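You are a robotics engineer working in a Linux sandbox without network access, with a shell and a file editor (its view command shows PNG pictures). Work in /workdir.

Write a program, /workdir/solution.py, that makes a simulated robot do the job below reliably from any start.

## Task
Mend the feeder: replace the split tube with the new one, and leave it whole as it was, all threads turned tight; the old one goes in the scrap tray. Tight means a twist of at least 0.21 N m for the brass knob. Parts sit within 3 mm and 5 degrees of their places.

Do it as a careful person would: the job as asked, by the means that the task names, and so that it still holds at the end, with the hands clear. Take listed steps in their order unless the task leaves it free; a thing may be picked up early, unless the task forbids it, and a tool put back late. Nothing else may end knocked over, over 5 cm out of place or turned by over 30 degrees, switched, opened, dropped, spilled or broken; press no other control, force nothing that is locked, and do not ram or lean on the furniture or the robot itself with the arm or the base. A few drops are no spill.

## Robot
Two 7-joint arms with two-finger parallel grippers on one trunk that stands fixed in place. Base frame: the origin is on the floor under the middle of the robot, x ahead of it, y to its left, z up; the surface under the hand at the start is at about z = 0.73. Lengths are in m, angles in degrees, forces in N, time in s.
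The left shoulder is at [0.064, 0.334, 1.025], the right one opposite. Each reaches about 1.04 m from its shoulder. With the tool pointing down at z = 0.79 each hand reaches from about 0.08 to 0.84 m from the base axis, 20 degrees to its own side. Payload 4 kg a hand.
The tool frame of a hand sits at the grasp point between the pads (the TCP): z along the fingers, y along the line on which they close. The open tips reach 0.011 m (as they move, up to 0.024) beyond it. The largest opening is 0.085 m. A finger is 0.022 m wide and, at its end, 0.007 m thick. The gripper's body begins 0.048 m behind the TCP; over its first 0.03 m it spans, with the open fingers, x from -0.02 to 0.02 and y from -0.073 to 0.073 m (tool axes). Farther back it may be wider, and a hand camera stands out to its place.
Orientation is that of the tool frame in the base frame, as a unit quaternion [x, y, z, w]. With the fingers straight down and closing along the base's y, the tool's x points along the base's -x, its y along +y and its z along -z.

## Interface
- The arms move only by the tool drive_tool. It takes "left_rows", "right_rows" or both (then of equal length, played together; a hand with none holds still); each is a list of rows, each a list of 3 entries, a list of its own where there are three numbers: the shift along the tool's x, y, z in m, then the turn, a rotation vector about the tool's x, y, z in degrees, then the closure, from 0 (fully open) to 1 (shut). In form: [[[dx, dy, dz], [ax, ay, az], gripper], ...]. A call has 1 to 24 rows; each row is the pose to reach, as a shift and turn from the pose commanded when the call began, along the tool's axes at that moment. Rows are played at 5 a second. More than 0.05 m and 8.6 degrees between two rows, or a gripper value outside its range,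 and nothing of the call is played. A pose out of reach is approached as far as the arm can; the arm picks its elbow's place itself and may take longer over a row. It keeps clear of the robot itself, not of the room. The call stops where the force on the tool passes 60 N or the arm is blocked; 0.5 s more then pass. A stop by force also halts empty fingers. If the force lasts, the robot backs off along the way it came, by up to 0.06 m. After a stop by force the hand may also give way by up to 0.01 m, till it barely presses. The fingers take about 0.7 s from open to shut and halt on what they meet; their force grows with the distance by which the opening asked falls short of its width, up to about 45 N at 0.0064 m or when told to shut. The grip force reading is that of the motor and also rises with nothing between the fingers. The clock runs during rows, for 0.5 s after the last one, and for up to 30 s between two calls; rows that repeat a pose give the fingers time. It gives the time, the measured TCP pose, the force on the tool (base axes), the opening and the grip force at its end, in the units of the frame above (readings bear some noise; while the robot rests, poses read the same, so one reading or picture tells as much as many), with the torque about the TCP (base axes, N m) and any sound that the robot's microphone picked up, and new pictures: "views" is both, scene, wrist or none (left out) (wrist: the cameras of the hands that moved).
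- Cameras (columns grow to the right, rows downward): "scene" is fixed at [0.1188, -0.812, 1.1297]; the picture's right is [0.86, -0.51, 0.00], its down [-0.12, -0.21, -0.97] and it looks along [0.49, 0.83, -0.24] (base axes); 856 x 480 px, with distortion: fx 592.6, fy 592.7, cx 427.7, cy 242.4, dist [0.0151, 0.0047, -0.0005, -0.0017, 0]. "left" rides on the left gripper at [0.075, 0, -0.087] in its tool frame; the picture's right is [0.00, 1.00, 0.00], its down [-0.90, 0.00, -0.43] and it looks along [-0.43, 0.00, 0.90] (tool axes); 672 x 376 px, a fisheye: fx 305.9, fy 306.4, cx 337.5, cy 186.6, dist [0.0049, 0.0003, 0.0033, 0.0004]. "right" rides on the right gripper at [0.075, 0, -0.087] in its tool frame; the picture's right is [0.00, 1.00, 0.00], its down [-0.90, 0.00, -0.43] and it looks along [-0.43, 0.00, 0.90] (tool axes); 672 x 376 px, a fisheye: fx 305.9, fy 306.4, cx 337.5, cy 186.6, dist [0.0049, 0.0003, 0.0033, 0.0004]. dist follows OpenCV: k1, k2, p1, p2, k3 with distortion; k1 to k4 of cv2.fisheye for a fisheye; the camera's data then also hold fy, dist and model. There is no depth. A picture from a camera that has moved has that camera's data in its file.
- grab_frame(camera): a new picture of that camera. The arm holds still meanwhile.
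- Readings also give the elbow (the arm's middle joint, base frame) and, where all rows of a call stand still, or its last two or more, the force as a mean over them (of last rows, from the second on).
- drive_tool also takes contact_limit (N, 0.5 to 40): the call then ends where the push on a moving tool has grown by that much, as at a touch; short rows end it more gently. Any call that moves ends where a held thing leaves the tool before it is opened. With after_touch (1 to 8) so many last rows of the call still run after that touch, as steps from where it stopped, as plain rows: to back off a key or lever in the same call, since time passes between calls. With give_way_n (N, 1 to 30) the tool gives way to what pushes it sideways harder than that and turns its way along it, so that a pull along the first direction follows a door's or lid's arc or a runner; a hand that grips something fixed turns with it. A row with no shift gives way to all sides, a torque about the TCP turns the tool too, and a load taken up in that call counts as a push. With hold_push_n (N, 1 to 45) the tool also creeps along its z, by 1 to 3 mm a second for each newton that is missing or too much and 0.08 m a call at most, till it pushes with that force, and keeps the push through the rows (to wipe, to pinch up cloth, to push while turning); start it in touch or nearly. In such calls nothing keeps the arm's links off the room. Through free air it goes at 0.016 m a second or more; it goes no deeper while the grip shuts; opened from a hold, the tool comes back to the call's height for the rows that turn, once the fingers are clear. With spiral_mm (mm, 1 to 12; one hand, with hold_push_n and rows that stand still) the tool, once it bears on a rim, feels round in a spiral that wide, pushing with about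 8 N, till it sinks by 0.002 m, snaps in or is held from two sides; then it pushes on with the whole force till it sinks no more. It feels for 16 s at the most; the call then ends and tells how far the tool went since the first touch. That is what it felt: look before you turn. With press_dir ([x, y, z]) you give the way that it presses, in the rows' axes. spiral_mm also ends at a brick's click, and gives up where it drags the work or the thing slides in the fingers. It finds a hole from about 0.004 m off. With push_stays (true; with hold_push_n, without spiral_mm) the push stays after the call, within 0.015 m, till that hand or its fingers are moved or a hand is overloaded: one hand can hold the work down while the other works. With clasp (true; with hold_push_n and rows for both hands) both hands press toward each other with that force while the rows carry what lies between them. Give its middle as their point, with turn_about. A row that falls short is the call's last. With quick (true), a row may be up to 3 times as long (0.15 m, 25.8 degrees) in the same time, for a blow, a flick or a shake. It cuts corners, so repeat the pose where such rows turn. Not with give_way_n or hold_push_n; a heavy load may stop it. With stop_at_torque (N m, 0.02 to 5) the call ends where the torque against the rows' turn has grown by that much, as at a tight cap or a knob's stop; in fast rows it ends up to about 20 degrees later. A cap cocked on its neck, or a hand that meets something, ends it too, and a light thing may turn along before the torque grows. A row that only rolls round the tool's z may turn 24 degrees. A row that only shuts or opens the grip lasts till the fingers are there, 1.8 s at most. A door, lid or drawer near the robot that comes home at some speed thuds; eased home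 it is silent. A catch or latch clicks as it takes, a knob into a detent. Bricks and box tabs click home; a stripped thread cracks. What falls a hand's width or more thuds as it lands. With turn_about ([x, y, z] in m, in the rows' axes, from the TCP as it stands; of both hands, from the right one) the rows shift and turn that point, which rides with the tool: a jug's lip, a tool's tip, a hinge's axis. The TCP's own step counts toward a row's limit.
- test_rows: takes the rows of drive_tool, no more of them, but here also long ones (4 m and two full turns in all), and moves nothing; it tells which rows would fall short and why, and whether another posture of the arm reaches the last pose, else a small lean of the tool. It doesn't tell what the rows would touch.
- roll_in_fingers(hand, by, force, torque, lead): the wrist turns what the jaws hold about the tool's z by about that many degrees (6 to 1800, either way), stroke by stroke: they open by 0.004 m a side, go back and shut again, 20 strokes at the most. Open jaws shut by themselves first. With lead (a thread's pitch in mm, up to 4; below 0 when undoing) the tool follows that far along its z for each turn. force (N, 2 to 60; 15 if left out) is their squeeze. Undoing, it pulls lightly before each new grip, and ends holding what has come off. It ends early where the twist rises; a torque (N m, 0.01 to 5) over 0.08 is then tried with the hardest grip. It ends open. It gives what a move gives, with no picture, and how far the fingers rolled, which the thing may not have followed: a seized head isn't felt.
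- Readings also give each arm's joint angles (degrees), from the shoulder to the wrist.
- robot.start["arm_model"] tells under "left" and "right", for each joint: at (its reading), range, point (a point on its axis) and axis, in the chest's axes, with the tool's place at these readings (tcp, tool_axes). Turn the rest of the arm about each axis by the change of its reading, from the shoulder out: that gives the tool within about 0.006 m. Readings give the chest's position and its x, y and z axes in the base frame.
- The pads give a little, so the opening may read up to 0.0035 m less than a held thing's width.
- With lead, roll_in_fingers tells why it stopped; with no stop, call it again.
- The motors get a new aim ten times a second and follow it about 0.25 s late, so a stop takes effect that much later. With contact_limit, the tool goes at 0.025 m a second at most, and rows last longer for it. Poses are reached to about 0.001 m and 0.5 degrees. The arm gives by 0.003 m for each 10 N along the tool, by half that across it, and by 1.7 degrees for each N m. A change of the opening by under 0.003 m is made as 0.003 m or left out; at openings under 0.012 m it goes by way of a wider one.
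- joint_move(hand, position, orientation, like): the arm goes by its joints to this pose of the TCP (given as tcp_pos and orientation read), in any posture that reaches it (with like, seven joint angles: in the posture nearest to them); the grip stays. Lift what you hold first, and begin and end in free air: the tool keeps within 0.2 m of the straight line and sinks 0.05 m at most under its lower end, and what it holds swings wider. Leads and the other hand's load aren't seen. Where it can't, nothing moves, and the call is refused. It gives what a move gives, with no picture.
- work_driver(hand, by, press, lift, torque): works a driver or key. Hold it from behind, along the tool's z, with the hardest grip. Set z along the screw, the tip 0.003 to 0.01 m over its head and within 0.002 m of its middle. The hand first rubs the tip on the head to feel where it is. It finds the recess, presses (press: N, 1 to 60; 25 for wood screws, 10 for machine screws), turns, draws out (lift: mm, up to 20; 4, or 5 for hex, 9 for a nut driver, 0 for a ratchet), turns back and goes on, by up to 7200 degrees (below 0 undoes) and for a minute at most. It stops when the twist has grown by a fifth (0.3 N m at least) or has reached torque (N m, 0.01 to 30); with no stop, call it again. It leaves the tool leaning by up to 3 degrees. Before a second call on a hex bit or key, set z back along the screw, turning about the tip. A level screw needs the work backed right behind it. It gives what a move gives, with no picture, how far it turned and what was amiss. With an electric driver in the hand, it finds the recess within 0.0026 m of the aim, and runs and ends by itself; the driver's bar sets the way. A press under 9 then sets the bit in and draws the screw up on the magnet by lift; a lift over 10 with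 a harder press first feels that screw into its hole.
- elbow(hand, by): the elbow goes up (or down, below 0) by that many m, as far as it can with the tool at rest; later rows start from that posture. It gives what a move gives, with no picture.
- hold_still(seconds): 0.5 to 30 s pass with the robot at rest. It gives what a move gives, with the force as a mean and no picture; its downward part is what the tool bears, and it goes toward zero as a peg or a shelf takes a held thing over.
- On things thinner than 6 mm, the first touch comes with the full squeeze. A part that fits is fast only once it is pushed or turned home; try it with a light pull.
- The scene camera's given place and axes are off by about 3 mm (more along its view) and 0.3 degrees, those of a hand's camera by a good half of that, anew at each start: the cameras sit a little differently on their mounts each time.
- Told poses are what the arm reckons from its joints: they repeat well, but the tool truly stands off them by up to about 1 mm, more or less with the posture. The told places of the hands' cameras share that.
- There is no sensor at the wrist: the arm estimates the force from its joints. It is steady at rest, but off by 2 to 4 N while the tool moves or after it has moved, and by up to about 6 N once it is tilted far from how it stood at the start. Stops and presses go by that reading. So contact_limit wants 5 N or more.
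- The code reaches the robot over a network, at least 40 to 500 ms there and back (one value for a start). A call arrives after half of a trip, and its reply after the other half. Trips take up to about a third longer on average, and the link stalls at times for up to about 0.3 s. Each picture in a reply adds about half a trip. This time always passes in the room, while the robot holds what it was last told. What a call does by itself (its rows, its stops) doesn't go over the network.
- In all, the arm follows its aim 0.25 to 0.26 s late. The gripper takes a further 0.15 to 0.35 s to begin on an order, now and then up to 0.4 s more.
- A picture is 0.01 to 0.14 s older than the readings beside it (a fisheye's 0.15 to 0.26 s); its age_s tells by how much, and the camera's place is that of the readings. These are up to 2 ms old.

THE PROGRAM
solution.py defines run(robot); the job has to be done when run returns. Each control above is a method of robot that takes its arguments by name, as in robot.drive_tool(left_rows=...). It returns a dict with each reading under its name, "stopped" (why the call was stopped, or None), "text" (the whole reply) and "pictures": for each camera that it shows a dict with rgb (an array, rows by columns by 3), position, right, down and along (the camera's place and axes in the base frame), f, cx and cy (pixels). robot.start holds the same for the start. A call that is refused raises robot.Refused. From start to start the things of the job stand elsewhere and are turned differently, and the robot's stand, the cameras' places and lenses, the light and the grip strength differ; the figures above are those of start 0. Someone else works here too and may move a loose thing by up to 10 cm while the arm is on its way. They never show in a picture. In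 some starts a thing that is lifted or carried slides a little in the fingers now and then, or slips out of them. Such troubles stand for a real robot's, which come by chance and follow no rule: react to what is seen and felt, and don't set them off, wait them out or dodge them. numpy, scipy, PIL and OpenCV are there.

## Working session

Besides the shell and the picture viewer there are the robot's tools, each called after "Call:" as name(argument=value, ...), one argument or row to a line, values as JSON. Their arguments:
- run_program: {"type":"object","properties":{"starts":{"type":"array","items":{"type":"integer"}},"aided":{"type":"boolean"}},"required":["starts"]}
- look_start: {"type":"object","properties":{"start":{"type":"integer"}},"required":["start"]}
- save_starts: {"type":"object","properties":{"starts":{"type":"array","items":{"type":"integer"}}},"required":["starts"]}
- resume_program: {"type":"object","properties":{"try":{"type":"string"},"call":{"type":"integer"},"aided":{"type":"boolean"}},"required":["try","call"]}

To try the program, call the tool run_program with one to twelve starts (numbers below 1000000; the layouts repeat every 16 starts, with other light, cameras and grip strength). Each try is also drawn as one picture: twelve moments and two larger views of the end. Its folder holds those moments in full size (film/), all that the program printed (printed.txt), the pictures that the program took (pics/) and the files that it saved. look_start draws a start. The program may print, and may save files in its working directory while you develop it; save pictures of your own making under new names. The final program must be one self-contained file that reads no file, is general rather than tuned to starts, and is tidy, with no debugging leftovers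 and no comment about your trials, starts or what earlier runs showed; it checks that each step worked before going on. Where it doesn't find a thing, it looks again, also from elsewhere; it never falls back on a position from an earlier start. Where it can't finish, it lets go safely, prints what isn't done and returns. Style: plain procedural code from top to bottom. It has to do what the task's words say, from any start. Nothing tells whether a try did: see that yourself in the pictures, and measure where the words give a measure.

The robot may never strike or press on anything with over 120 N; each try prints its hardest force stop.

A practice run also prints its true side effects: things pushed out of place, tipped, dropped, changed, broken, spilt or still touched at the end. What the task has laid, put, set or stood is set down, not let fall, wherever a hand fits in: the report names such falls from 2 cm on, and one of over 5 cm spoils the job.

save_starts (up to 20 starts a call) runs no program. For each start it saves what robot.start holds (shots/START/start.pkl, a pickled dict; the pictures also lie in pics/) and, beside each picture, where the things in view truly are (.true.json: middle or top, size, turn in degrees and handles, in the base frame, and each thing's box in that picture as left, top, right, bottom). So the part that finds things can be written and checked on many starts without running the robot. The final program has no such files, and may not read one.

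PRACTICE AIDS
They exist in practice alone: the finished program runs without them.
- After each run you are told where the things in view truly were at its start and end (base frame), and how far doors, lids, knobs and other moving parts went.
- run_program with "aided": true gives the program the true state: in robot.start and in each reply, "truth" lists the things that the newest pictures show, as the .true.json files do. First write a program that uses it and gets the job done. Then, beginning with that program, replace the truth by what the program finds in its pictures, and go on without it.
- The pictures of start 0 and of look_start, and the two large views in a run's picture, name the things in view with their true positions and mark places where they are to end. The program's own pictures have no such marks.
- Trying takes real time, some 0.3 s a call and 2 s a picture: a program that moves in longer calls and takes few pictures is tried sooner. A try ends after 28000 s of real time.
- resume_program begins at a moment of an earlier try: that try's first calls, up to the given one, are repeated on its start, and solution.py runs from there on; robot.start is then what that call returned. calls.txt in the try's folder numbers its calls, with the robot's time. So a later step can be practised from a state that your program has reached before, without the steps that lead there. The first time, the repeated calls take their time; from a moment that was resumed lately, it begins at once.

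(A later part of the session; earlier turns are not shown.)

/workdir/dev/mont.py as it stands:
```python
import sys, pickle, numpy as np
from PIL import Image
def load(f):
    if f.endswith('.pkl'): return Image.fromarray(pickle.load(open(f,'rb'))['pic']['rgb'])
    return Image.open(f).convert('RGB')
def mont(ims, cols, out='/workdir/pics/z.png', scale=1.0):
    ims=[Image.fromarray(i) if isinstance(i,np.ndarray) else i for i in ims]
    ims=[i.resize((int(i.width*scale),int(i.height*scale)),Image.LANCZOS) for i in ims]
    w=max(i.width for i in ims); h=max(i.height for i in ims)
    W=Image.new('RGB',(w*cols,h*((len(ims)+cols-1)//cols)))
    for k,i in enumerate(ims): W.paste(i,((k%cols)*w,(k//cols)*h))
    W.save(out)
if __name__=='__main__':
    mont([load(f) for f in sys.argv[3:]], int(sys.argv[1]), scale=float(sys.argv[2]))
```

```bash
cd /workdir; ls runs; cut -c1-220 runs/004*/printed.txt | grep -v '^    \[\]'
```

```text
002_start0
003_start0
004_start0
-134.60494558355242 [12.3, 38.5, -8.6, 73.2, 5.2, 69.8, 24.4]
at t 259.8 p [0.5812, -0.167, 0.929] F [-0.9, -0.6, 1.6] M [0.01, -0.17, 0.15] w 0.0511 g 0.0 stop None
shut t 261.2 p [0.5814, -0.1673, 0.9286] F [-1.6, -0.6, 1.2] M [-0.09, -0.25, 0.15] w 0.0292 g 45.2 stop None
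turn t 263.0 p [0.5809, -0.1671, 0.9287] F [0.7, 0.8, 1.4] M [-0.06, -0.04, 0.16] w 0.0292 g 44.8 stop None
    ["right joints allow a turn about the tool's z of: [360.0, 0.0]"]
    [('dish', [0.581, -0.167, 0.819], -157.0, 0, [0.73, 0.908]), ('knob', [0.581, -0.168, 0.917], -120.0, 0, [0.903, 0.931])]
turn t 264.6 p [0.5811, -0.1672, 0.9287] F [-0.1, 1.4, -0.7] M [0.13, -0.16, 0.09] w 0.0292 g 45.0 stop None
    ['right hand out of reach, approached as far as the arm can: row 1 (row 1: joint 7 at its end (1 is at the shoulder); short by 0.0 m and 10.0 degrees)', "right joints allow a turn about the tool's z of: [360.0, 0.0]"
    [('dish', [0.581, -0.167, 0.819], -157.0, 0, [0.73, 0.908]), ('knob', [0.581, -0.168, 0.917], -109.0, 0, [0.903, 0.93])]
turn t 265.7 p [0.581, -0.1672, 0.9287] F [-0.2, -0.4, 0.0] M [0.2, -0.13, -0.01] w 0.0292 g 44.9 stop None
    ['right hand out of reach, approached as far as the arm can: row 1 (row 1: joint 6, 7 at its end (1 is at the shoulder); short by 0.0 m and 20.0 degrees)', "right joints allow a turn about the tool's z of: [350.0, 0.
    [('dish', [0.581, -0.167, 0.819], -157.0, 0, [0.73, 0.908]), ('knob', [0.581, -0.168, 0.917], -108.0, 0, [0.903, 0.93])]
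turn t 266.6 p [0.5802, -0.167, 0.9286] F [2.8, 0.6, -1.1] M [0.19, -0.11, 0.01] w 0.0292 g 45.1 stop None
    ['right hand out of reach, approached as far as the arm can: row 1 (row 1: joint 6, 7 at its end (1 is at the shoulder); short by 0.001 m and 20.0 degrees)', "right joints allow a turn about the tool's z of: [350.0, 
    [('dish', [0.581, -0.167, 0.819], -157.0, 0, [0.73, 0.908]), ('knob', [0.58, -0.168, 0.917], -108.0, 0, [0.903, 0.931])]
turn t 267.4 p [0.5801, -0.167, 0.9286] F [3.6, -0.2, 1.0] M [0.16, -0.22, 0.03] w 0.0292 g 44.9 stop None
    ['right hand out of reach, approached as far as the arm can: row 1 (row 1: joint 6, 7 at its end (1 is at the shoulder); short by 0.001 m and 20.0 degrees)', "right joints allow a turn about the tool's z of: [350.0, 
    [('dish', [0.581, -0.167, 0.819], -157.0, 0, [0.73, 0.908]), ('knob', [0.58, -0.168, 0.917], -108.0, 0, [0.903, 0.931])]
turn t 268.4 p [0.5799, -0.1669, 0.9287] F [6.7, 1.3, 1.1] M [-0.08, -0.03, -0.01] w 0.0292 g 44.7 stop None
    ['right hand out of reach, approached as far as the arm can: row 1 (row 1: joint 6, 7 at its end (1 is at the shoulder); short by 0.001 m and 20.0 degrees)', "right joints allow a turn about the tool's z of: [350.0, 
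    [('dish', [0.581, -0.167, 0.819], -157.0, 0, [0.73, 0.908]), ('knob', [0.58, -0.168, 0.917], -108.0, 1, [0.903, 0.931])]
turn t 269.2 p [0.579, -0.1672, 0.9291] F [6.4, 1.8, 2.6] M [-0.03, -0.24, 0.0] w 0.0292 g 44.9 stop None
    ['right hand out of reach, approached as far as the arm can: row 1 (row 1: joint 6, 7 at its end (1 is at the shoulder); short by 0.001 m and 20.0 degrees)', "right joints allow a turn about the tool's z of: [350.0, 
    [('dish', [0.58, -0.167, 0.82], -157.0, 0, [0.73, 0.909]), ('knob', [0.579, -0.168, 0.917], -108.0, 1, [0.904, 0.931])]
turn t 270.1 p [0.5786, -0.167, 0.9293] F [7.3, 1.5, 1.8] M [-0.1, -0.14, 0.02] w 0.0292 g 44.9 stop None
    ['right hand out of reach, approached as far as the arm can: row 1 (row 1: joint 6, 7 at its end (1 is at the shoulder); short by 0.001 m and 20.0 degrees)', "right joints allow a turn about the tool's z of: [350.0, 
    [('dish', [0.58, -0.167, 0.82], -157.0, 0, [0.73, 0.91]), ('knob', [0.579, -0.167, 0.918], -107.0, 1, [0.904, 0.931])]
up t 271.4 p [0.5783, -0.1669, 0.9295] F [7.7, 0.7, 2.3] M [-0.05, -0.1, 0.02] w 0.0292 g 44.8 stop None
    ["right joints allow a turn about the tool's z of: [350.0, 0.0]"]
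    [('dish', [0.58, -0.168, 0.82], -157.0, 1, [0.73, 0.91]), ('knob', [0.578, -0.168, 0.918], -107.0, 1, [0.904, 0.932])]
up t 272.8 p [0.5778, -0.167, 0.9297] F [7.9, 1.2, 0.1] M [-0.14, -0.04, 0.04] w 0.0292 g 44.5 stop None
    ["right joints allow a turn about the tool's z of: [350.0, 0.0]"]
    [('dish', [0.579, -0.168, 0.82], -157.0, 1, [0.73, 0.911]), ('knob', [0.578, -0.168, 0.918], -107.0, 1, [0.904, 0.932])]
up t 274.1 p [0.5771, -0.167, 0.9301] F [6.7, -0.1, -2.0] M [0.11, -0.14, 0.03] w 0.0292 g 44.9 stop None
    ["right joints allow a turn about the tool's z of: [350.0, 0.0]"]
    [('dish', [0.579, -0.168, 0.82], -158.0, 1, [0.73, 0.911]), ('knob', [0.577, -0.168, 0.918], -107.0, 1, [0.904, 0.932])]
up t 275.3 p [0.5775, -0.1676, 0.9312] F [6.3, -0.6, -2.5] M [0.19, -0.19, 0.02] w 0.0292 g 45.0 stop None
    ["right joints allow a turn about the tool's z of: [350.0, 0.0]"]
    [('dish', [0.579, -0.168, 0.82], -158.0, 1, [0.73, 0.911]), ('knob', [0.578, -0.168, 0.919], -107.0, 1, [0.906, 0.933])]
up t 276.6 p [0.5773, -0.1669, 0.9314] F [6.2, -1.4, -3.1] M [0.21, -0.22, 0.04] w 0.0292 g 44.9 stop None
    ["right joints allow a turn about the tool's z of: [360.0, 0.0]"]
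    [('dish', [0.579, -0.168, 0.82], -158.0, 1, [0.73, 0.911]), ('knob', [0.577, -0.168, 0.92], -107.0, 1, [0.906, 0.933])]
up t 277.8 p [0.5766, -0.167, 0.9321] F [5.4, -0.5, -3.4] M [0.08, -0.31, 0.05] w 0.0292 g 44.9 stop None
    ["right joints allow a turn about the tool's z of: [360.0, 0.0]"]
    [('dish', [0.579, -0.168, 0.82], -158.0, 1, [0.73, 0.911]), ('knob', [0.577, -0.168, 0.921], -107.0, 1, [0.907, 0.934])]
up t 279.1 p [0.5769, -0.1671, 0.9324] F [5.2, -0.3, -3.8] M [0.05, -0.34, 0.04] w 0.0292 g 44.8 stop None
    ["right joints allow a turn about the tool's z of: [360.0, 0.0]"]
    [('dish', [0.579, -0.168, 0.82], -158.0, 1, [0.73, 0.911]), ('knob', [0.577, -0.168, 0.921], -107.0, 1, [0.907, 0.935])]
up t 280.5 p [0.5745, -0.1662, 0.9356] F [1.5, 0.1, -0.9] M [0.02, 0.08, 0.12] w 0.0292 g 45.1 stop None
    ["right joints allow a turn about the tool's z of: [360.0, 0.0]"]
    [('dish', [0.58, -0.168, 0.819], -158.0, 0, [0.73, 0.908]), ('knob', [0.575, -0.167, 0.924], -107.0, 1, [0.91, 0.937])]
```

```bash
cd /workdir; cat > dev/lib1.py <<'EOF'
import numpy as np, cv2, pickle
from scipy.spatial.transform import Rotation as Rot

S = {}
DOWN = np.array([[-1., 0, 0], [0, 1, 0], [0, 0, -1]])

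def note(r):
    S['r'].update({k: v for k, v in r.items() if k != 'pictures'})
    return r

def begin(robot):
    S['robot'] = robot
    S['r'] = {}
    note(robot.start)
    S['grip'] = {h: 1.0 if robot.start.get(h + '_grasp_force', 0) > 5 else float(np.clip(1 - robot.start.get(h + '_grip_width', 0.085) / 0.085, 0, 1)) for h in ('left', 'right')}
    S['cmd'] = {h: pose(h) for h in ('left', 'right')}

def pose(h):
    return np.array(S['r'][h + '_tcp_pos'], float), Rot.from_quat(S['r'][h + '_orientation']).as_matrix()

def down(yaw):
    return Rot.from_euler('z', yaw, degrees=True).as_matrix() @ DOWN

def play(h, poses, **kw):
    r = None
    for k in range(0, len(poses), 24):
        p0, R0 = S['cmd'][h]
        part = poses[k:k + 24]
        rows = [[(R0.T @ (p - p0)).tolist(), Rot.from_matrix(R0.T @ R).as_rotvec(degrees=True).tolist(), g] for p, R, g in part]
        r = note(S['robot'].drive_tool(**{h + '_rows': rows}, **kw))
        S['grip'][h] = part[-1][2]
        if r['stopped'] or 'out of reach' in r['text'] or 'hold_push_n' in kw or 'give_way_n' in kw:
            S['cmd'][h] = pose(h)
            return r
        S['cmd'][h] = part[-1][:2]
    return r

def go(h, p=None, R=None, grip=None, step=0.04, turn=8.0, hold=0, **kw):
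    p0, R0 = S['cmd'][h]
    p1 = p0 if p is None else np.array(p, float)
    R1 = R0 if R is None else R
    w = Rot.from_matrix(R0.T @ R1).as_rotvec(degrees=True)
    n = max(1, int(np.ceil(max(np.linalg.norm(p1 - p0) / step, np.linalg.norm(w) / turn))))
    g = S['grip'][h] if grip is None else grip
    poses = [(p0 + (p1 - p0) * (i + 1) / n, R0 @ Rot.from_rotvec(w * (i + 1) / n, degrees=True).as_matrix(), g) for i in range(n)]
    return play(h, poses + [poses[-1]] * hold, **kw)

def spin(h, by, dz=0.0, rate=23.0, **kw):
    p0, R0 = S['cmd'][h]
    n = int(np.ceil(abs(by) / rate))
    rows = [[[0, 0, dz * (i + 1) / n], [0, 0, by * (i + 1) / n], S['grip'][h]] for i in range(n)]
    r = note(S['robot'].drive_tool(**{h + '_rows': rows}, **kw))
    if r['stopped'] or 'out of reach' in r['text'] or 'hold_push_n' in kw:
        S['cmd'][h] = pose(h)
    else:
        S['cmd'][h] = (p0 + R0[:, 2] * dz, R0 @ Rot.from_euler('z', by, degrees=True).as_matrix())
    return r

def yaw_of(h):
    R = pose(h)[1] @ DOWN.T
    return np.degrees(np.arctan2(R[1, 0], R[0, 0]))

def show(tag, r, h='right', names=()):
    e = (pose(h)[0] - S['cmd'][h][0]) * 1000
    print(tag, 't', r.get('time'), 'p', r.get(h + '_tcp_pos'), 'e', e.round(1).tolist(), 'yaw', round(yaw_of(h), 1), 'j7', r[h + '_joint angles'][6], 'F', r.get(h + '_ft_force'), 'Mz', r.get(h + '_moment')[2], 'w', r.get(h + '_grip_width'), 'g', r.get(h + '_grasp_force'), r['stopped'] or '')
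    x = [l for l in r['text'].split('\n') if not l.startswith(('left_', 'right_', 'chest', 'time', 'stopped')) and 'joints allow' not in l]
    if x: print('      ', x)
    if names: print('      ', [(t['name'][-4:], t.get('centre'), t['yaw'], t.get('tilt'), t.get('foot_top_z')) for t in r['truth'] if t['name'] in names])

def snap(c, tag):
    r = note(S['robot'].grab_frame(camera=c))
    pic = r['pictures'][c]
    pickle.dump(dict(pic=pic, read={k: v for k, v in S['r'].items() if k != 'arm_model'}), open(f'{tag}.pkl', 'wb'))
    return pic

def truth(name):
    for t in S['r'].get('truth', []):
        if t['name'] == name: return t
K, D, RF, CL, OT, NT = 'brass knob', 'feeder dish', 'copper roof', 'wooden collar', 'split tube', 'new tube'
EOF
cat > dev/e4.py <<'EOF'

def run(robot):
    begin(robot)
    c = np.array(truth(K)['centre'])
    h = 'right'
    r = go('left', [0.35, 0.35, 1.15])
    r = go(h, [c[0], c[1], 1.0], down(30)); show('over', r)
    r = go(h, [c[0], c[1], 0.922], down(30), step=0.02, grip=0.45, hold=1); show('at', r)
    for k in range(9):
        r = go(h, grip=1.0)
        r = spin(h, -270, -0.00125 * 0.75); show('turn', r, names=(K, D))
        if k >= 6:
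            p = S['cmd'][h][0]
            r = go(h, p + [0, 0, 0.002], hold=1); show('pull', r, names=(K, D))
            if truth(K)['centre'][2] > 0.9182: break
            r = go(h, p)
        r = go(h, grip=0.45)
        r = spin(h, 270)
    p = S['cmd'][h][0]
    r = go(h, p + [0, 0, 0.03], step=0.005); show('lift', r, names=(K, D))
    snap(h, 'knob_up')
    r = spin(h, 210); show('back', r, names=(K, D))
    r = go(h, p + [0, 0.0, 0.08]); snap(h, 'knob_up2')
EOF
cat dev/lib1.py dev/e4.py > solution.py
```

```text
(no output)
```

Call:
run_program(
  starts=[0],
  aided=true,
)

```text
start 0: the program ran to its end; ended at 118 s after 47 calls; force stops 0; side effects: feeder knob is still touched; picture: runs/005_start0/film.png
truly, at the start (base frame, m): feeder dish middle [0.581, -0.167, 0.819], turned -157.0 degrees; new tube middle [0.538, -0.373, 0.78], turned 92.0 degrees; copper roof middle [0.581, -0.167, 0.875], turned -157.0 degrees; brass knob middle [0.581, -0.167, 0.909], turned -157.0 degrees; split tube middle [0.581, -0.167, 0.79], turned -157.0 degrees; feeder scrap top [0.63, 0.2, 0.734], turned -90.0 degrees
truly, at the end (base frame, m): feeder dish middle [0.581, -0.167, 0.819], turned -157.0 degrees; new tube middle [0.538, -0.373, 0.78], turned 92.0 degrees; copper roof middle [0.581, -0.167, 0.875], turned -145.0 degrees; brass knob middle [0.58, -0.167, 1.0], turned -112.0 degrees; split tube middle [0.581, -0.167, 0.79], turned -157.0 degrees; feeder scrap top [0.63, 0.2, 0.734], turned -90.0 degrees; bird feeder leaflet middle [0.865, 0.029, 0.863], turned -83.0 degrees
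 t 60.3 p [0.5807, -0.1673, 0.9266] e [-0.3, -0.3, -0.1] yaw -59.7 j7 70.0 F [-0.6, 1.7, -1.9] Mz 0.12 w 0.0295 g 44.9 
       [('dish', [0.581, -0.167, 0.819], -157.0, 0, [0.73, 0.908]), ('knob', [0.581, -0.167, 0.914], 97.0, 0, [0.901, 0.928])]
turn t 71.6 p [0.5808, -0.1678, 0.9273] e [-0.2, -0.8, -0.3] yaw -59.7 j7 70.0 F [-0.6, 0.0, -0.3] Mz 0.12 w 0.0295 g 44.9 
       [('dish', [0.581, -0.167, 0.819], -157.0, 0, [0.73, 0.908]), ('knob', [0.581, -0.167, 0.915], 7.0, 0, [0.901, 0.928])]
turn t 82.8 p [0.5807, -0.1676, 0.928] e [-0.3, -0.6, -0.6] yaw -60.1 j7 69.5 F [-0.9, 0.6, -0.6] Mz 0.13 w 0.0295 g 44.9 
       [('dish', [0.581, -0.167, 0.819], -157.0, 0, [0.73, 0.908]), ('knob', [0.581, -0.167, 0.916], -83.0, 0, [0.902, 0.929])]
pull t 83.8 p [0.5808, -0.1676, 0.928] e [-0.2, -0.6, -2.6] yaw -60.2 j7 69.4 F [-1.0, 0.6, -4.8] Mz 0.12 w 0.0295 g 44.8 
       [('dish', [0.581, -0.167, 0.819], -157.0, 0, [0.73, 0.908]), ('knob', [0.581, -0.167, 0.916], -83.0, 0, [0.902, 0.929])]
turn t 96.7 p [0.5805, -0.1674, 0.9293] e [-0.5, -0.4, -0.2] yaw -60.0 j7 69.6 F [-1.4, 0.5, 0.7] Mz 0.37 w 0.0295 g 45.1 
       [('dish', [0.581, -0.167, 0.819], -157.0, 0, [0.73, 0.908]), ('knob', [0.581, -0.167, 0.917], -173.0, 0, [0.903, 0.93])]
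pull t 97.7 p [0.5805, -0.1674, 0.9293] e [-0.5, -0.4, -2.2] yaw -60.0 j7 69.6 F [0.0, 0.7, -3.5] Mz 0.34 w 0.0295 g 45.1 
       [('dish', [0.581, -0.167, 0.819], -157.0, 0, [0.73, 0.908]), ('knob', [0.581, -0.167, 0.917], -173.0, 0, [0.903, 0.93])]
turn t 109.8 p [0.5804, -0.1676, 0.9303] e [-0.6, -0.6, -0.1] yaw -60.0 j7 67.0 F [1.9, -0.8, -1.0] Mz 0.28 w 0.0295 g 44.5 
       [('dish', [0.581, -0.167, 0.819], -157.0, 0, [0.73, 0.908]), ('knob', [0.581, -0.168, 0.918], 97.0, 1, [0.904, 0.932])]
pull t 111.0 p [0.5804, -0.1672, 0.9317] e [-0.6, -0.2, -0.7] yaw -60.2 j7 66.9 F [0.9, 1.1, -2.4] Mz 0.31 w 0.0295 g 45.4 
       [('dish', [0.581, -0.167, 0.819], -157.0, 0, [0.73, 0.908]), ('knob', [0.581, -0.167, 0.92], 97.0, 1, [0.906, 0.933])]
lift t 112.9 p [0.5803, -0.1669, 0.9629] e [-0.7, 0.1, 0.5] yaw -60.1 j7 68.7 F [1.0, -0.4, -3.5] Mz 0.2 w 0.0295 g 45.0 
       [('dish', [0.581, -0.167, 0.819], -157.0, 0, [0.73, 0.908]), ('knob', [0.58, -0.167, 0.951], 97.0, 1, [0.937, 0.964])]
back t 116.5 p [0.5802, -0.1668, 0.9626] e [-0.8, 0.2, 0.2] yaw 90.2 j7 -77.0 F [1.3, -0.4, -0.6] Mz 0.2 w 0.0295 g 45.2 
       [('dish', [0.581, -0.167, 0.819], -157.0, 0, [0.73, 0.908]), ('knob', [0.58, -0.167, 0.95], -113.0, 0, [0.936, 0.964])]
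```

```bash
cd /workdir; cut -c1-250 runs/005*/printed.txt | head -14
```

```text
over t 5.9 p [0.58, -0.1683, 1.0007] e [-1.0, -1.3, 0.7] yaw 29.9 j7 -141.5 F [0.3, 0.6, -1.2] Mz 0.23 w 0.0853 g 0.1 
at t 8.2 p [0.5808, -0.1671, 0.922] e [-0.2, -0.1, 0.0] yaw 29.9 j7 -137.5 F [-0.3, 0.6, 1.0] Mz 0.36 w 0.0472 g 0.0 
turn t 14.6 p [0.5804, -0.167, 0.9224] e [-0.6, 0.0, -0.5] yaw -59.9 j7 66.6 F [0.0, 0.2, -3.9] Mz 0.16 w 0.0295 g 44.6 
       [('dish', [0.581, -0.167, 0.819], -157.0, 0, [0.73, 0.908]), ('knob', [0.581, -0.167, 0.91], 96.0, 0, [0.897, 0.924])]
turn t 25.8 p [0.5807, -0.1674, 0.9235] e [-0.3, -0.4, -0.4] yaw -59.7 j7 68.4 F [0.3, -0.6, -0.1] Mz 0.04 w 0.0295 g 44.4 
       [('dish', [0.581, -0.167, 0.819], -157.0, 0, [0.73, 0.908]), ('knob', [0.581, -0.167, 0.911], 6.0, 0, [0.898, 0.925])]
turn t 37.1 p [0.5806, -0.1672, 0.9245] e [-0.4, -0.2, -0.3] yaw -60.1 j7 67.8 F [-1.0, 0.3, -1.3] Mz 0.17 w 0.0295 g 44.9 
       [('dish', [0.581, -0.167, 0.819], -157.0, 0, [0.73, 0.908]), ('knob', [0.581, -0.167, 0.912], -84.0, 0, [0.899, 0.926])]
turn t 48.5 p [0.5808, -0.1675, 0.9259] e [-0.2, -0.5, 0.1] yaw -59.9 j7 68.2 F [-0.8, -0.1, -0.2] Mz 0.25 w 0.0295 g 44.8 
       [('dish', [0.581, -0.167, 0.819], -157.0, 0, [0.73, 0.908]), ('knob', [0.581, -0.167, 0.913], -174.0, 0, [0.9, 0.927])]
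turn t 60.3 p [0.5807, -0.1673, 0.9266] e [-0.3, -0.3, -0.1] yaw -59.7 j7 70.0 F [-0.6, 1.7, -1.9] Mz 0.12 w 0.0295 g 44.9 
       [('dish', [0.581, -0.167, 0.819], -157.0, 0, [0.73, 0.908]), ('knob', [0.581, -0.167, 0.914], 97.0, 0, [0.901, 0.928])]
turn t 71.6 p [0.5808, -0.1678, 0.9273] e [-0.2, -0.8, -0.3] yaw -59.7 j7 70.0 F [-0.6, 0.0, -0.3] Mz 0.12 w 0.0295 g 44.9 
       [('dish', [0.581, -0.167, 0.819], -157.0, 0, [0.73, 0.908]), ('knob', [0.581, -0.167, 0.915], 7.0, 0, [0.901, 0.928])]
```

```bash
cd /workdir; cat > dev/e5.py <<'EOF'

def put(h, xy, z, name, opening):
    p = S['cmd'][h][0]
    go(h, [xy[0], xy[1], p[2]])
    go(h, [xy[0], xy[1], z + 0.008])
    r = go(h, [xy[0], xy[1], z - 0.006], contact_limit=6, step=0.002); show('down', r, names=(name,))
    r = go(h, grip=opening); show('open', r, names=(name,))
    p = S['cmd'][h][0]
    go(h, p + [0, 0, 0.05]); snap(h, name[-4:] + '_parked1')
    go(h, p + [0, 0, 0.12]); snap(h, name[-4:] + '_parked2'); show('left', S['r'], names=(name,))
    go(h, [p[0], p[1], 1.0])

def run(robot):
    begin(robot)
    c = np.array([0.581, -0.167])
    h = 'right'
    put(h, [0.42, -0.05], 0.756, K, 0.4)
    go(h, [*c, 1.0], down(90)); snap(h, 'roof_over1')
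    go(h, [*c, 0.95]); snap(h, 'roof_over2')
    go(h, [*c, 0.906], step=0.02, hold=1)
    r = go(h, grip=1.0); show('roof', r, names=(RF, D)); snap(h, 'roof_grip')
    r = go(h, [*c, 0.98], step=0.008); show('lift', r, names=(RF, D)); snap(h, 'roof_up'); snap('scene', 'roof_up_s')
    go(h, [*c, 1.0])
    put(h, [0.40, -0.20], 0.782, RF, 0.4)
    go(h, [*c, 1.0], grip=0.0); snap(h, 'coll_over1')
    go(h, [*c, 0.93]); snap(h, 'coll_over2'); snap('scene', 'coll_s')
    print(truth(CL))
EOF
cat dev/lib1.py dev/e5.py > solution.py
```

```text
(no output)
```

Call:
resume_program(
  try="005_start0",
  call=47,
  aided=true,
)

```text
start 0: the program ran to its end; ended at 152 s after 34 calls; force stops 0; side effects: none; picture: runs/006_start0/film.png
truly, at the start (base frame, m): feeder dish middle [0.581, -0.167, 0.819], turned -157.0 degrees; new tube middle [0.538, -0.373, 0.78], turned 92.0 degrees; copper roof middle [0.581, -0.167, 0.875], turned -157.0 degrees; brass knob middle [0.581, -0.167, 0.909], turned -157.0 degrees; split tube middle [0.581, -0.167, 0.79], turned -157.0 degrees; feeder scrap top [0.63, 0.2, 0.734], turned -90.0 degrees
truly, at the end (base frame, m): feeder dish middle [0.581, -0.167, 0.819], turned -157.0 degrees; new tube middle [0.538, -0.373, 0.78], turned 92.0 degrees; wooden collar middle [0.581, -0.167, 0.843], turned -157.0 degrees; copper roof middle [0.4, -0.199, 0.751], turned -145.0 degrees; brass knob middle [0.42, -0.049, 0.743], turned -112.0 degrees; split tube middle [0.581, -0.167, 0.79], turned -157.0 degrees; feeder scrap top [0.63, 0.2, 0.734], turned -90.0 degrees; bird feeder leaflet middle [0.865, 0.029, 0.863], turned -83.0 degrees; scrap tray middle [0.63, 0.2, 0.747], turned -90.0 degrees
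down t 123.1 p [0.4205, -0.0495, 0.756] e [0.0, 0.0, 0.0] yaw 90.3 j7 -77.3 F [-2.0, 0.1, 3.4] Mz 0.18 w 0.0295 g 45.1 stopped in row 7 (right hand): the force on the tool changed by as much as was asked; the commanded pose now lies on the row's line, as far along as the tool got
       [('knob', [0.42, -0.049, 0.744], -112.0, 0, [0.73, 0.757])]
open t 124.2 p [0.4204, -0.0495, 0.756] e [-0.1, 0.0, 0.0] yaw 90.3 j7 -77.3 F [-1.9, -0.2, 3.2] Mz 0.18 w 0.0511 g 0.1 
       [('knob', [0.42, -0.049, 0.743], -112.0, 0, [0.73, 0.757])]
left t 126.6 p [0.4208, -0.0495, 0.8765] e [0.3, 0.0, 0.5] yaw 90.3 j7 -86.5 F [-0.3, 1.3, -0.3] Mz 0.2 w 0.0511 g 0.0 
       ['taken']
       [('knob', [0.42, -0.049, 0.743], -112.0, 0, [0.73, 0.757])]
roof t 133.7 p [0.5804, -0.1678, 0.9062] e [-0.6, -0.8, 0.2] yaw 89.9 j7 -75.2 F [-0.8, 0.5, 3.0] Mz 0.13 w 0.0277 g 45.2 
       [('dish', [0.581, -0.167, 0.819], -157.0, 0, [0.73, 0.908]), ('roof', [0.58, -0.167, 0.875], -145.0, 0, [0.854, 0.896])]
lift t 136.4 p [0.5805, -0.1679, 0.9801] e [-0.5, -0.9, 0.1] yaw 89.9 j7 -78.6 F [0.7, 1.1, -3.2] Mz 0.0 w 0.0277 g 44.8 
       [('dish', [0.581, -0.167, 0.819], -157.0, 0, [0.73, 0.908]), ('roof', [0.58, -0.167, 0.949], -145.0, 0, [0.928, 0.97])]
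down t 144.1 p [0.3994, -0.1994, 0.7823] e [0.0, 0.0, 0.0] yaw 89.8 j7 -55.5 F [-0.8, -1.6, 1.0] Mz 0.05 w 0.0277 g 45.1 stopped in row 7 (right hand): the force on the tool changed by as much as was asked; the commanded pose now lies on the row's line, as far along as the tool got
       [('roof', [0.4, -0.199, 0.751], -145.0, 0, [0.73, 0.772])]
open t 145.3 p [0.3994, -0.1994, 0.7824] e [0.0, 0.0, 0.1] yaw 89.8 j7 -55.5 F [0.5, -2.3, 1.2] Mz 0.06 w 0.0508 g 0.0 
       [('roof', [0.4, -0.199, 0.751], -145.0, 0, [0.73, 0.772])]
left t 147.3 p [0.3993, -0.1995, 0.9025] e [-0.1, -0.1, 0.2] yaw 89.8 j7 -71.1 F [1.2, 0.3, -0.1] Mz 0.2 w 0.0508 g 0.0 
       ['taken']
       [('roof', [0.4, -0.199, 0.751], -145.0, 0, [0.73, 0.772])]
{'name': 'wooden collar', 'centre': [0.581, -0.167, 0.843], 'size': [0.058, 0.055, 0.022], 'yaw': -157.0, 'tilt': 0, 'foot_top_z': [0.832, 0.854]}
```

```bash
cd /workdir/runs/006*; python3 ../../dev/mont.py 3 0.9 ../005*/knob_up.pkl knob_parked1.pkl roof_over2.pkl roof_up.pkl roof_parked1.pkl coll_over2.pkl
```

```text
(no output)
```

View /workdir/pics/z.png

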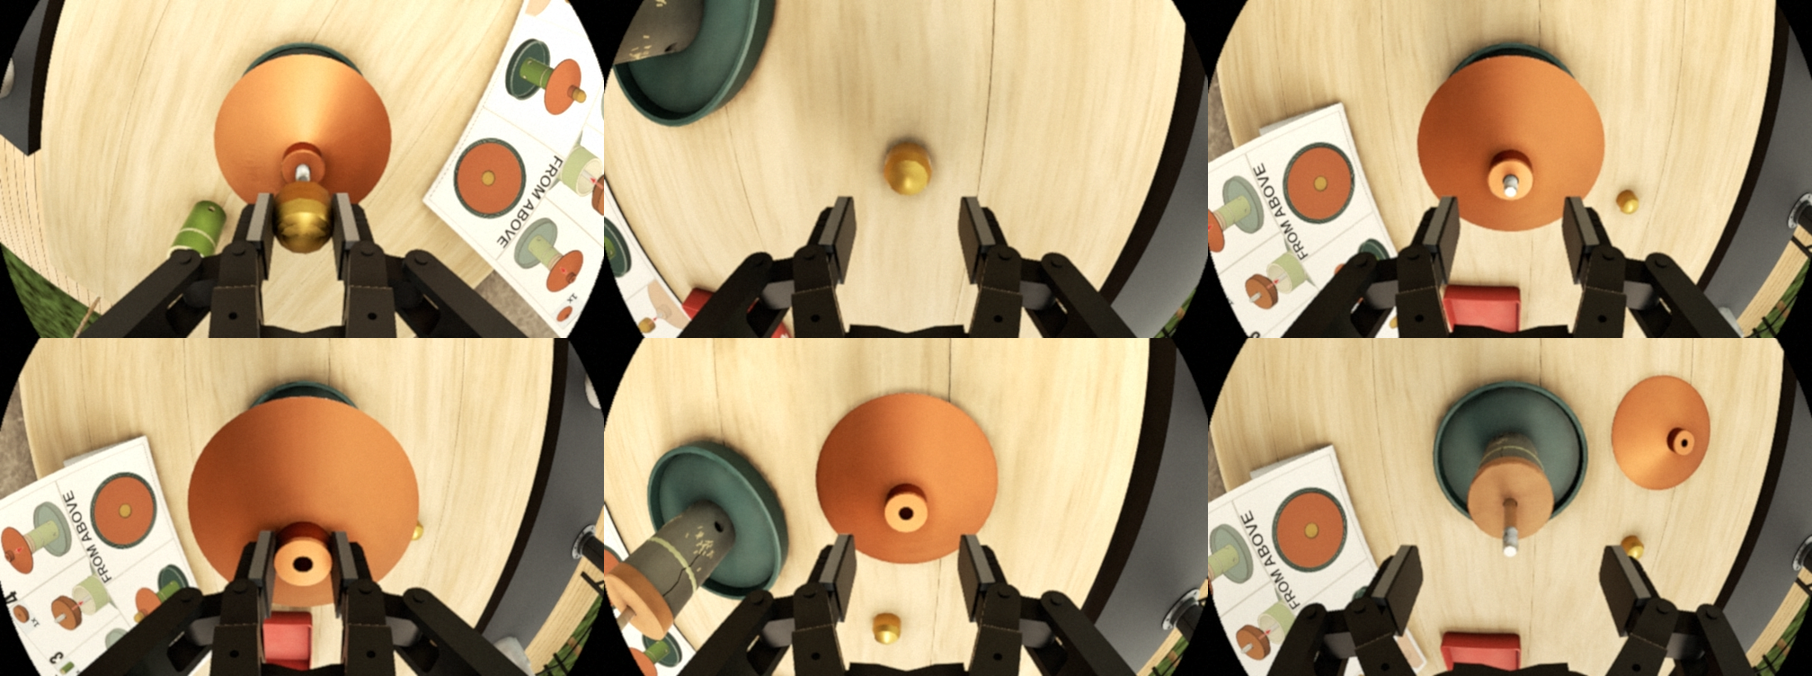

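```bash
cd /workdir; tail -1 runs/006*/calls.txt; cat >> dev/lib1.py <<'EOF'

def lean(yaw, tilt):
    return down(yaw) @ Rot.from_euler('y', tilt, degrees=True).as_matrix()

def put(h, xy, z, name, opening, look=True):
    p = S['cmd'][h][0]
    go(h, [xy[0], xy[1], p[2]])
    go(h, [xy[0], xy[1], z + 0.006])
    r = go(h, [xy[0], xy[1], z - 0.006], contact_limit=6, step=0.002); show('down', r, h, names=(name,))
    r = go(h, grip=opening); show('open', r, h, names=(name,))
    p = S['cmd'][h][0]
    go(h, p + [0, 0, 0.05])
    if look: snap(h, name[:3] + '_parked1')
    go(h, [p[0], p[1], 1.0]); show('left', S['r'], h, names=(name,))
EOF
cat > dev/e6.py <<'EOF'

def run(robot):
    begin(robot)
    c = np.array([0.581, -0.167])
    h = 'right'
    go(h, [*c, 0.864], step=0.02, hold=1, grip=0.1)
    r = go(h, grip=1.0); show('collar', r, names=(CL, OT, D)); snap(h, 'coll_grip')
    r = go(h, [*c, 0.95], step=0.008); show('lift', r, names=(CL, OT, D)); snap(h, 'coll_up')
    put(h, [0.42, 0.04], 0.762, CL, 0.1)
    go(h, [0.40, -0.42, 1.1], grip=0)
    h = 'left'
    spin(h, -140)
    go(h, [*c, 1.0], lean(140, 40)); snap(h, 'old_over1')
    go(h, [*c, 0.92]); snap(h, 'old_over2')
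    r = go(h, [*c, 0.825], step=0.02, hold=1); show('at', r, h); snap(h, 'old_at'); snap('scene', 'old_at_s')
    r = go(h, grip=1.0); show('tube', r, h, names=(OT, D)); snap(h, 'old_grip')
    r = go(h, [*c, 0.85], step=0.008); show('lift', r, h, names=(OT, D))
    r = go(h, [*c, 1.005], step=0.02); show('lift', r, h, names=(OT, D)); snap(h, 'old_up'); snap('scene', 'old_up_s')
    go(h, [0.63, 0.2, 1.005], lean(170, 40))
    put(h, [0.63, 0.2], 0.819, OT, 0.0)
    go(h, [0.40, 0.42, 1.1], down(180))
    h = 'right'
    spin(h, -110)
    go(h, [*c, 1.0], lean(200, 40)); snap(h, 'dish_over1')
    go(h, [*c, 0.85]); snap(h, 'dish_over2')
    go(h, [*c, 1.0])
    n = np.array([0.538, -0.373])
    go(h, [*n, 1.0]); go(h, [*n, 0.9]); snap(h, 'new_over')
    r = go(h, [*n, 0.815], step=0.02, hold=1); show('at', r, h); snap(h, 'new_at')
    r = go(h, grip=1.0); show('tube', r, h, names=(NT, D))
    r = go(h, [*n, 1.005], step=0.03); show('lift', r, h, names=(NT, D))
    r = go(h, [*c, 1.005]); snap(h, 'new_up')
    r = go(h, [*c, 0.85], step=0.02); snap(h, 'new_down'); show('in', r, h, names=(NT, D))
EOF
cat dev/lib1.py dev/e6.py > solution.py
```

```text
81 152.0 s grab_frame
```

Call:
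resume_program(
  try="006_start0",
  call=81,
  aided=true,
)

```text
start 0: the program ran to its end; ended at 221 s after 53 calls; force stops 0; side effects: feeder tube is still touched; picture: runs/007_start0/film.png
truly, at the start (base frame, m): feeder dish middle [0.581, -0.167, 0.819], turned -157.0 degrees; new tube middle [0.538, -0.373, 0.78], turned 92.0 degrees; copper roof middle [0.581, -0.167, 0.875], turned -157.0 degrees; brass knob middle [0.581, -0.167, 0.909], turned -157.0 degrees; split tube middle [0.581, -0.167, 0.79], turned -157.0 degrees; feeder scrap top [0.63, 0.2, 0.734], turned -90.0 degrees
truly, at the end (base frame, m): feeder dish middle [0.581, -0.167, 0.819], turned -157.0 degrees; new tube middle [0.58, -0.166, 0.815], turned 92.0 degrees; wooden collar middle [0.421, 0.039, 0.741], turned -163.0 degrees; copper roof middle [0.4, -0.199, 0.751], turned -145.0 degrees; brass knob middle [0.42, -0.049, 0.743], turned -112.0 degrees; split tube middle [0.63, 0.2, 0.784], turned -127.0 degrees; feeder scrap top [0.63, 0.2, 0.734], turned -90.0 degrees; bird feeder leaflet middle [0.865, 0.029, 0.863], turned -83.0 degrees; scrap tray middle [0.63, 0.2, 0.747], turned -90.0 degrees
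, 0.741], -163.0, 0, [0.73, 0.752])]
at t 181.0 p [0.5814, -0.1669, 0.8246] e [0.4, 0.1, -0.4] yaw 139.7 j7 -30.4 F [-2.2, 1.6, -2.8] Mz 0.01 w 0.0853 g 0.1 
tube t 183.2 p [0.5815, -0.1669, 0.8254] e [0.5, 0.1, 0.4] yaw 139.7 j7 -30.3 F [-2.4, 0.5, -1.4] Mz 0.02 w 0.0554 g 44.2 
       [('dish', [0.581, -0.167, 0.819], -157.0, 0, [0.73, 0.908]), ('tube', [0.581, -0.167, 0.79], -157.0, 0, [0.74, 0.84])]
lift t 184.7 p [0.5813, -0.1668, 0.8504] e [0.3, 0.2, 0.4] yaw 139.8 j7 -29.4 F [-1.3, 1.8, -3.7] Mz -0.2 w 0.0554 g 45.0 
       [('dish', [0.581, -0.167, 0.819], -157.0, 0, [0.73, 0.908]), ('tube', [0.581, -0.167, 0.815], -157.0, 0, [0.765, 0.865])]
lift t 186.9 p [0.5816, -0.1663, 1.0047] e [0.6, 0.7, -0.3] yaw 139.7 j7 -20.6 F [-1.7, 1.2, -1.7] Mz 0.06 w 0.0554 g 43.9 
       [('dish', [0.581, -0.167, 0.819], -157.0, 0, [0.73, 0.908]), ('tube', [0.581, -0.166, 0.969], -157.0, 0, [0.919, 1.02])]
down t 193.7 p [0.6303, 0.2004, 0.8196] e [0.0, 0.0, 0.0] yaw 170.1 j7 -25.3 F [0.4, 0.7, -0.1] Mz -0.01 w 0.0554 g 44.9 stopped in row 6 (left hand): the force on the tool changed by as much as was asked; the commanded pose now lies on the row's line, as far along as the tool got
       [('tube', [0.63, 0.2, 0.784], -127.0, 0, [0.734, 0.834])]
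open t 194.8 p [0.6303, 0.2004, 0.8196] e [0.0, 0.0, 0.0] yaw 170.1 j7 -25.3 F [0.7, 0.7, -0.6] Mz -0.01 w 0.0853 g 0.1 
       [('tube', [0.63, 0.2, 0.784], -127.0, 0, [0.734, 0.834])]
left t 197.2 p [0.6302, 0.2002, 0.9997] e [-0.1, -0.2, -0.3] yaw 170.0 j7 -21.4 F [-2.7, 0.7, -2.9] Mz -0.19 w 0.0853 g 0.1 
       [('tube', [0.63, 0.2, 0.784], -127.0, 0, [0.734, 0.834])]
at t 212.4 p [0.5374, -0.3722, 0.8135] e [-0.6, 0.8, -1.5] yaw -159.9 j7 75.9 F [-0.8, -1.7, 1.2] Mz 0.37 w 0.0853 g 0.1 
tube t 214.6 p [0.5375, -0.3724, 0.814] e [-0.5, 0.6, -1.0] yaw -159.9 j7 75.9 F [-0.7, -1.4, 2.1] Mz 0.32 w 0.0544 g 44.7 
       [('dish', [0.581, -0.167, 0.819], -157.0, 0, [0.73, 0.908]), ('tube', [0.537, -0.372, 0.78], 92.0, 0, [0.73, 0.83])]
lift t 216.5 p [0.5371, -0.3718, 1.0047] e [-0.9, 1.2, -0.3] yaw -159.9 j7 66.9 F [1.1, -0.4, 0.1] Mz 0.36 w 0.0544 g 44.6 
       [('dish', [0.581, -0.167, 0.819], -157.0, 0, [0.73, 0.908]), ('tube', [0.537, -0.372, 0.97], 92.0, 0, [0.92, 1.02])]
in t 220.6 p [0.5805, -0.1657, 0.8495] e [-0.5, 1.3, -0.5] yaw -159.8 j7 8.8 F [0.9, 1.2, -0.2] Mz -0.01 w 0.0544 g 44.5 
       [('dish', [0.581, -0.167, 0.819], -157.0, 0, [0.73, 0.908]), ('tube', [0.58, -0.166, 0.815], 92.0, 0, [0.765, 0.865])]
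```

```bash
cd /workdir/runs/007*; cut -c1-250 printed.txt | head -12; python3 ../../dev/mont.py 3 0.9 coll_up.pkl woo_parked1.pkl old_over2.pkl old_at.pkl dish_over2.pkl new_over.pkl new_up.pkl new_down.pkl spl_parked1.pkl
```

```text
collar t 155.5 p [0.5816, -0.1664, 0.8648] e [0.6, 0.6, 0.8] yaw 89.8 j7 -73.5 F [0.7, -1.3, 2.9] Mz 0.17 w 0.0551 g 44.8 
       [('dish', [0.581, -0.167, 0.819], -157.0, 0, [0.73, 0.908]), ('llar', [0.582, -0.168, 0.843], -163.0, 0, [0.832, 0.854]), ('tube', [0.581, -0.167, 0.79], -157.0, 0, [0.74, 0.84])]
lift t 158.5 p [0.5812, -0.1666, 0.9507] e [0.2, 0.4, 0.7] yaw 89.8 j7 -77.5 F [0.5, 0.0, 0.3] Mz 0.14 w 0.0551 g 44.3 
       [('dish', [0.581, -0.167, 0.819], -157.0, 0, [0.73, 0.908]), ('llar', [0.581, -0.168, 0.929], -163.0, 0, [0.918, 0.94]), ('tube', [0.581, -0.167, 0.79], -157.0, 0, [0.74, 0.84])]
down t 163.7 p [0.4209, 0.0405, 0.763] e [0.0, 0.0, 0.0] yaw 89.8 j7 -92.6 F [0.4, -0.3, 2.3] Mz 0.04 w 0.0551 g 44.5 stopped in row 5 (right hand): the force on the tool changed by as much as was asked; the commanded pose now lies on the row's line,
       [('llar', [0.421, 0.039, 0.741], -163.0, 0, [0.73, 0.752])]
open t 165.0 p [0.4209, 0.0405, 0.763] e [0.0, 0.0, 0.0] yaw 89.8 j7 -92.6 F [0.0, -0.3, 2.2] Mz 0.03 w 0.077 g 0.1 
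       [('llar', [0.421, 0.039, 0.741], -163.0, 0, [0.73, 0.752])]
left t 168.4 p [0.4214, 0.0404, 0.9995] e [0.5, -0.1, -0.5] yaw 89.8 j7 -105.3 F [0.9, -1.7, -0.6] Mz 0.24 w 0.077 g 0.0 
       [('llar', [0.421, 0.039, 0.741], -163.0, 0, [0.73, 0.752])]
at t 181.0 p [0.5814, -0.1669, 0.8246] e [0.4, 0.1, -0.4] yaw 139.7 j7 -30.4 F [-2.2, 1.6, -2.8] Mz 0.01 w 0.0853 g 0.1 
tube t 183.2 p [0.5815, -0.1669, 0.8254] e [0.5, 0.1, 0.4] yaw 139.7 j7 -30.3 F [-2.4, 0.5, -1.4] Mz 0.02 w 0.0554 g 44.2 
```

View /workdir/pics/z.png

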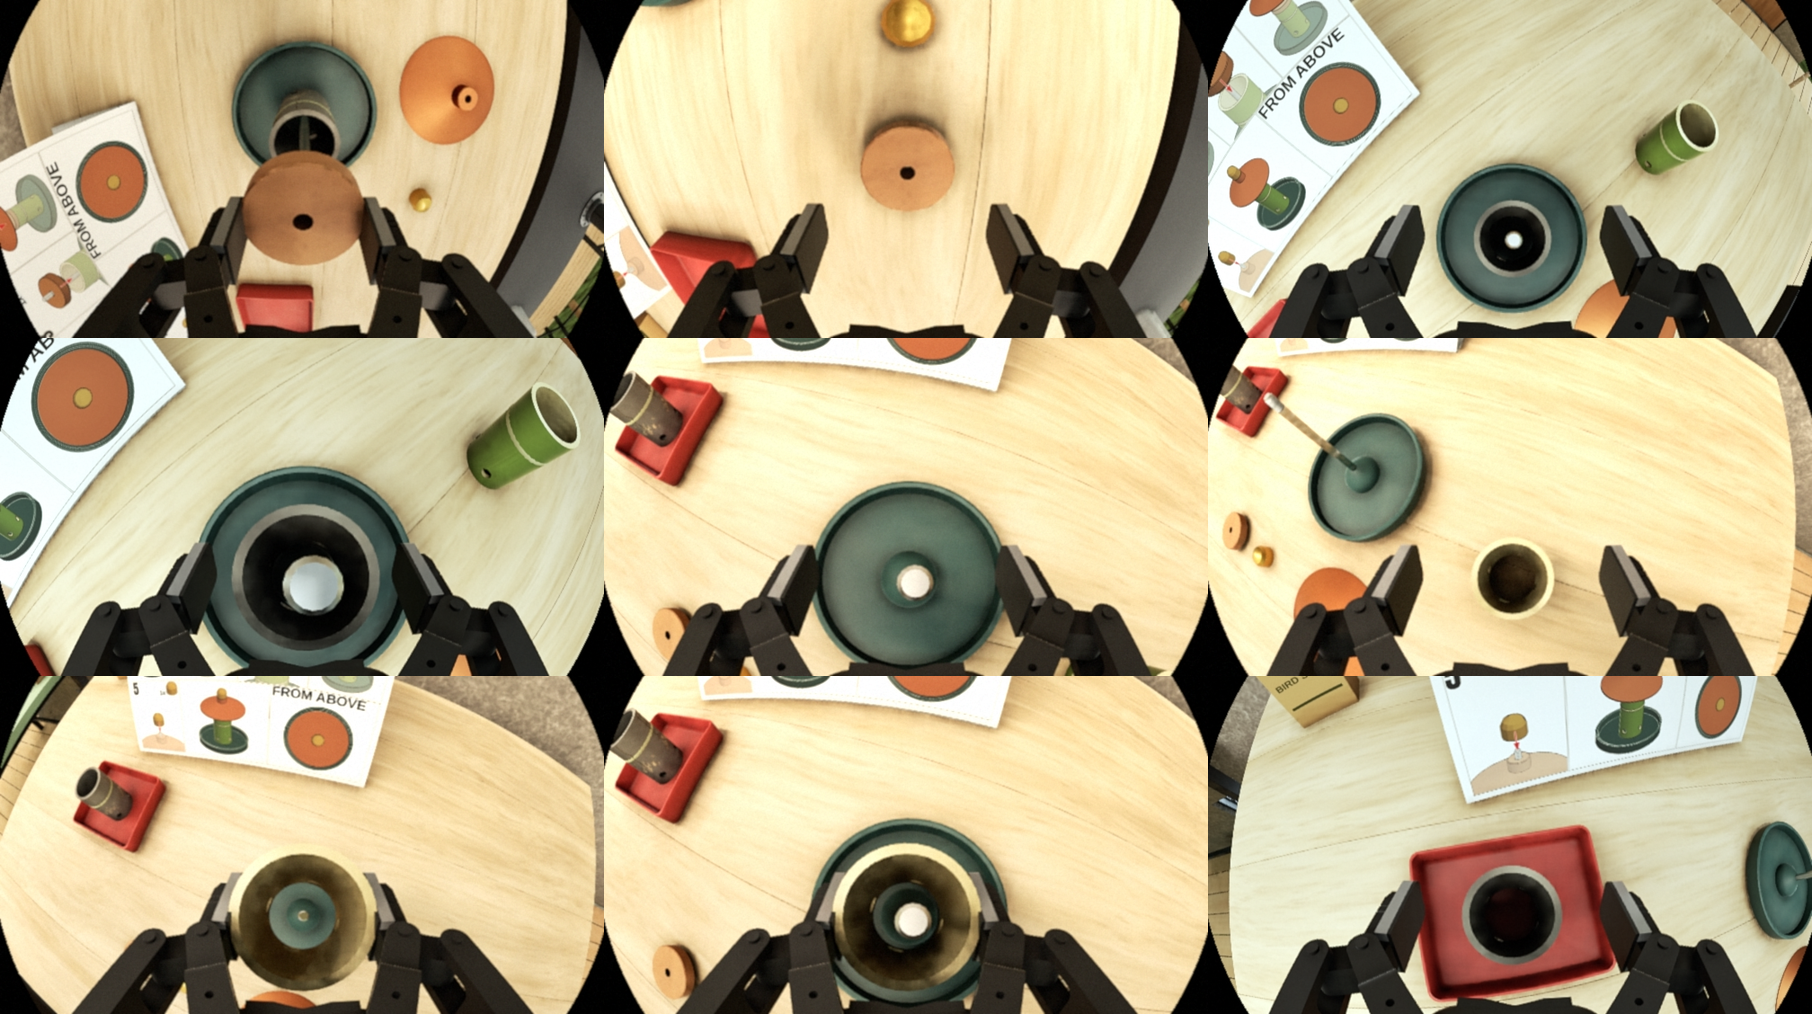

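```bash
cd /workdir; tail -1 runs/007*/calls.txt; cat > dev/e7.py <<'EOF'

def run(robot):
    begin(robot)
    c = np.array([0.581, -0.167])
    h = 'right'
    go(h, [*c, 0.84])
    r = go(h, [*c, 0.815], step=0.002, contact_limit=8); show('seat', r, names=(NT, D))
    r = go(h, grip=0); show('open', r, names=(NT, D))
    go(h, [*c, 1.0]); snap(h, 'new_seated')
    go(h, R=down(180))
    q = np.array(truth(CL)['centre'][:2]) if truth(CL) else np.array([0.421, 0.039])
    go(h, [*q, 1.0]); go(h, [*q, 0.82]); snap(h, 'coll_pick')
    go(h, [*q, 0.762], step=0.02, hold=1, grip=0.1)
    r = go(h, grip=1.0); show('collar', r, names=(CL, D))
    go(h, [*q, 0.955]); go(h, [*c, 0.955]); snap(h, 'coll_held')
    o = c + [0.0015, 0]
    r = go(h, [*o, 0.945], hold=1); show('over', r, names=(CL, D))
    r = go(h, [*o, 0.925], step=0.002, contact_limit=6); show('enter', r, names=(CL, D))
    if r['stopped']:
        go(h, [*c, 0.945]); r = go(h, [*c, 0.925], step=0.002, contact_limit=6); show('enter', r, names=(CL, D))
    r = go(h, [*c, 0.858], step=0.005, contact_limit=8); show('seat', r, names=(CL, D))
    r = go(h, grip=0.1); show('open', r, names=(CL, D))
    go(h, [*c, 0.94]); snap(h, 'coll_seated')
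    q = np.array([0.400, -0.199])
    go(h, [*q, 0.94], grip=0.4); go(h, [*q, 0.84]); snap(h, 'roof_pick')
    go(h, [*q, 0.782], step=0.02, hold=1)
    r = go(h, grip=1.0); show('roof', r, names=(RF, D))
    go(h, [*q, 0.975]); go(h, [*c, 0.975]); snap(h, 'roof_held')
    r = go(h, [*o, 0.965], hold=1); show('over', r, names=(RF, D))
    r = go(h, [*o, 0.94], step=0.002, contact_limit=6); show('enter', r, names=(RF, D))
    if r['stopped']:
        go(h, [*c, 0.965]); r = go(h, [*c, 0.94], step=0.002, contact_limit=6); show('enter', r, names=(RF, D))
    r = go(h, [*c, 0.90], step=0.005, contact_limit=8); show('seat', r, names=(RF, D))
    r = go(h, grip=0.4); show('open', r, names=(RF, D))
    go(h, [*c, 0.95]); snap(h, 'roof_seated')
    q = np.array([0.420, -0.049])
    go(h, [*q, 0.95]); go(h, [*q, 0.81]); snap(h, 'knob_pick')
    go(h, [*q, 0.7565], step=0.02, hold=1)
    r = go(h, grip=1.0); show('knob', r, names=(K, D))
    go(h, [*q, 0.95]); go(h, [*c, 0.95]); spin(h, -120); snap(h, 'knob_held')
    r = go(h, [*c, 0.94], hold=1); show('over', r, names=(K, D))
    r = go(h, [*c, 0.92], step=0.002, contact_limit=6); show('enter', r, names=(K, D))
EOF
cat dev/lib1.py dev/e7.py > solution.py
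```

```text
134 220.7 s grab_frame
```

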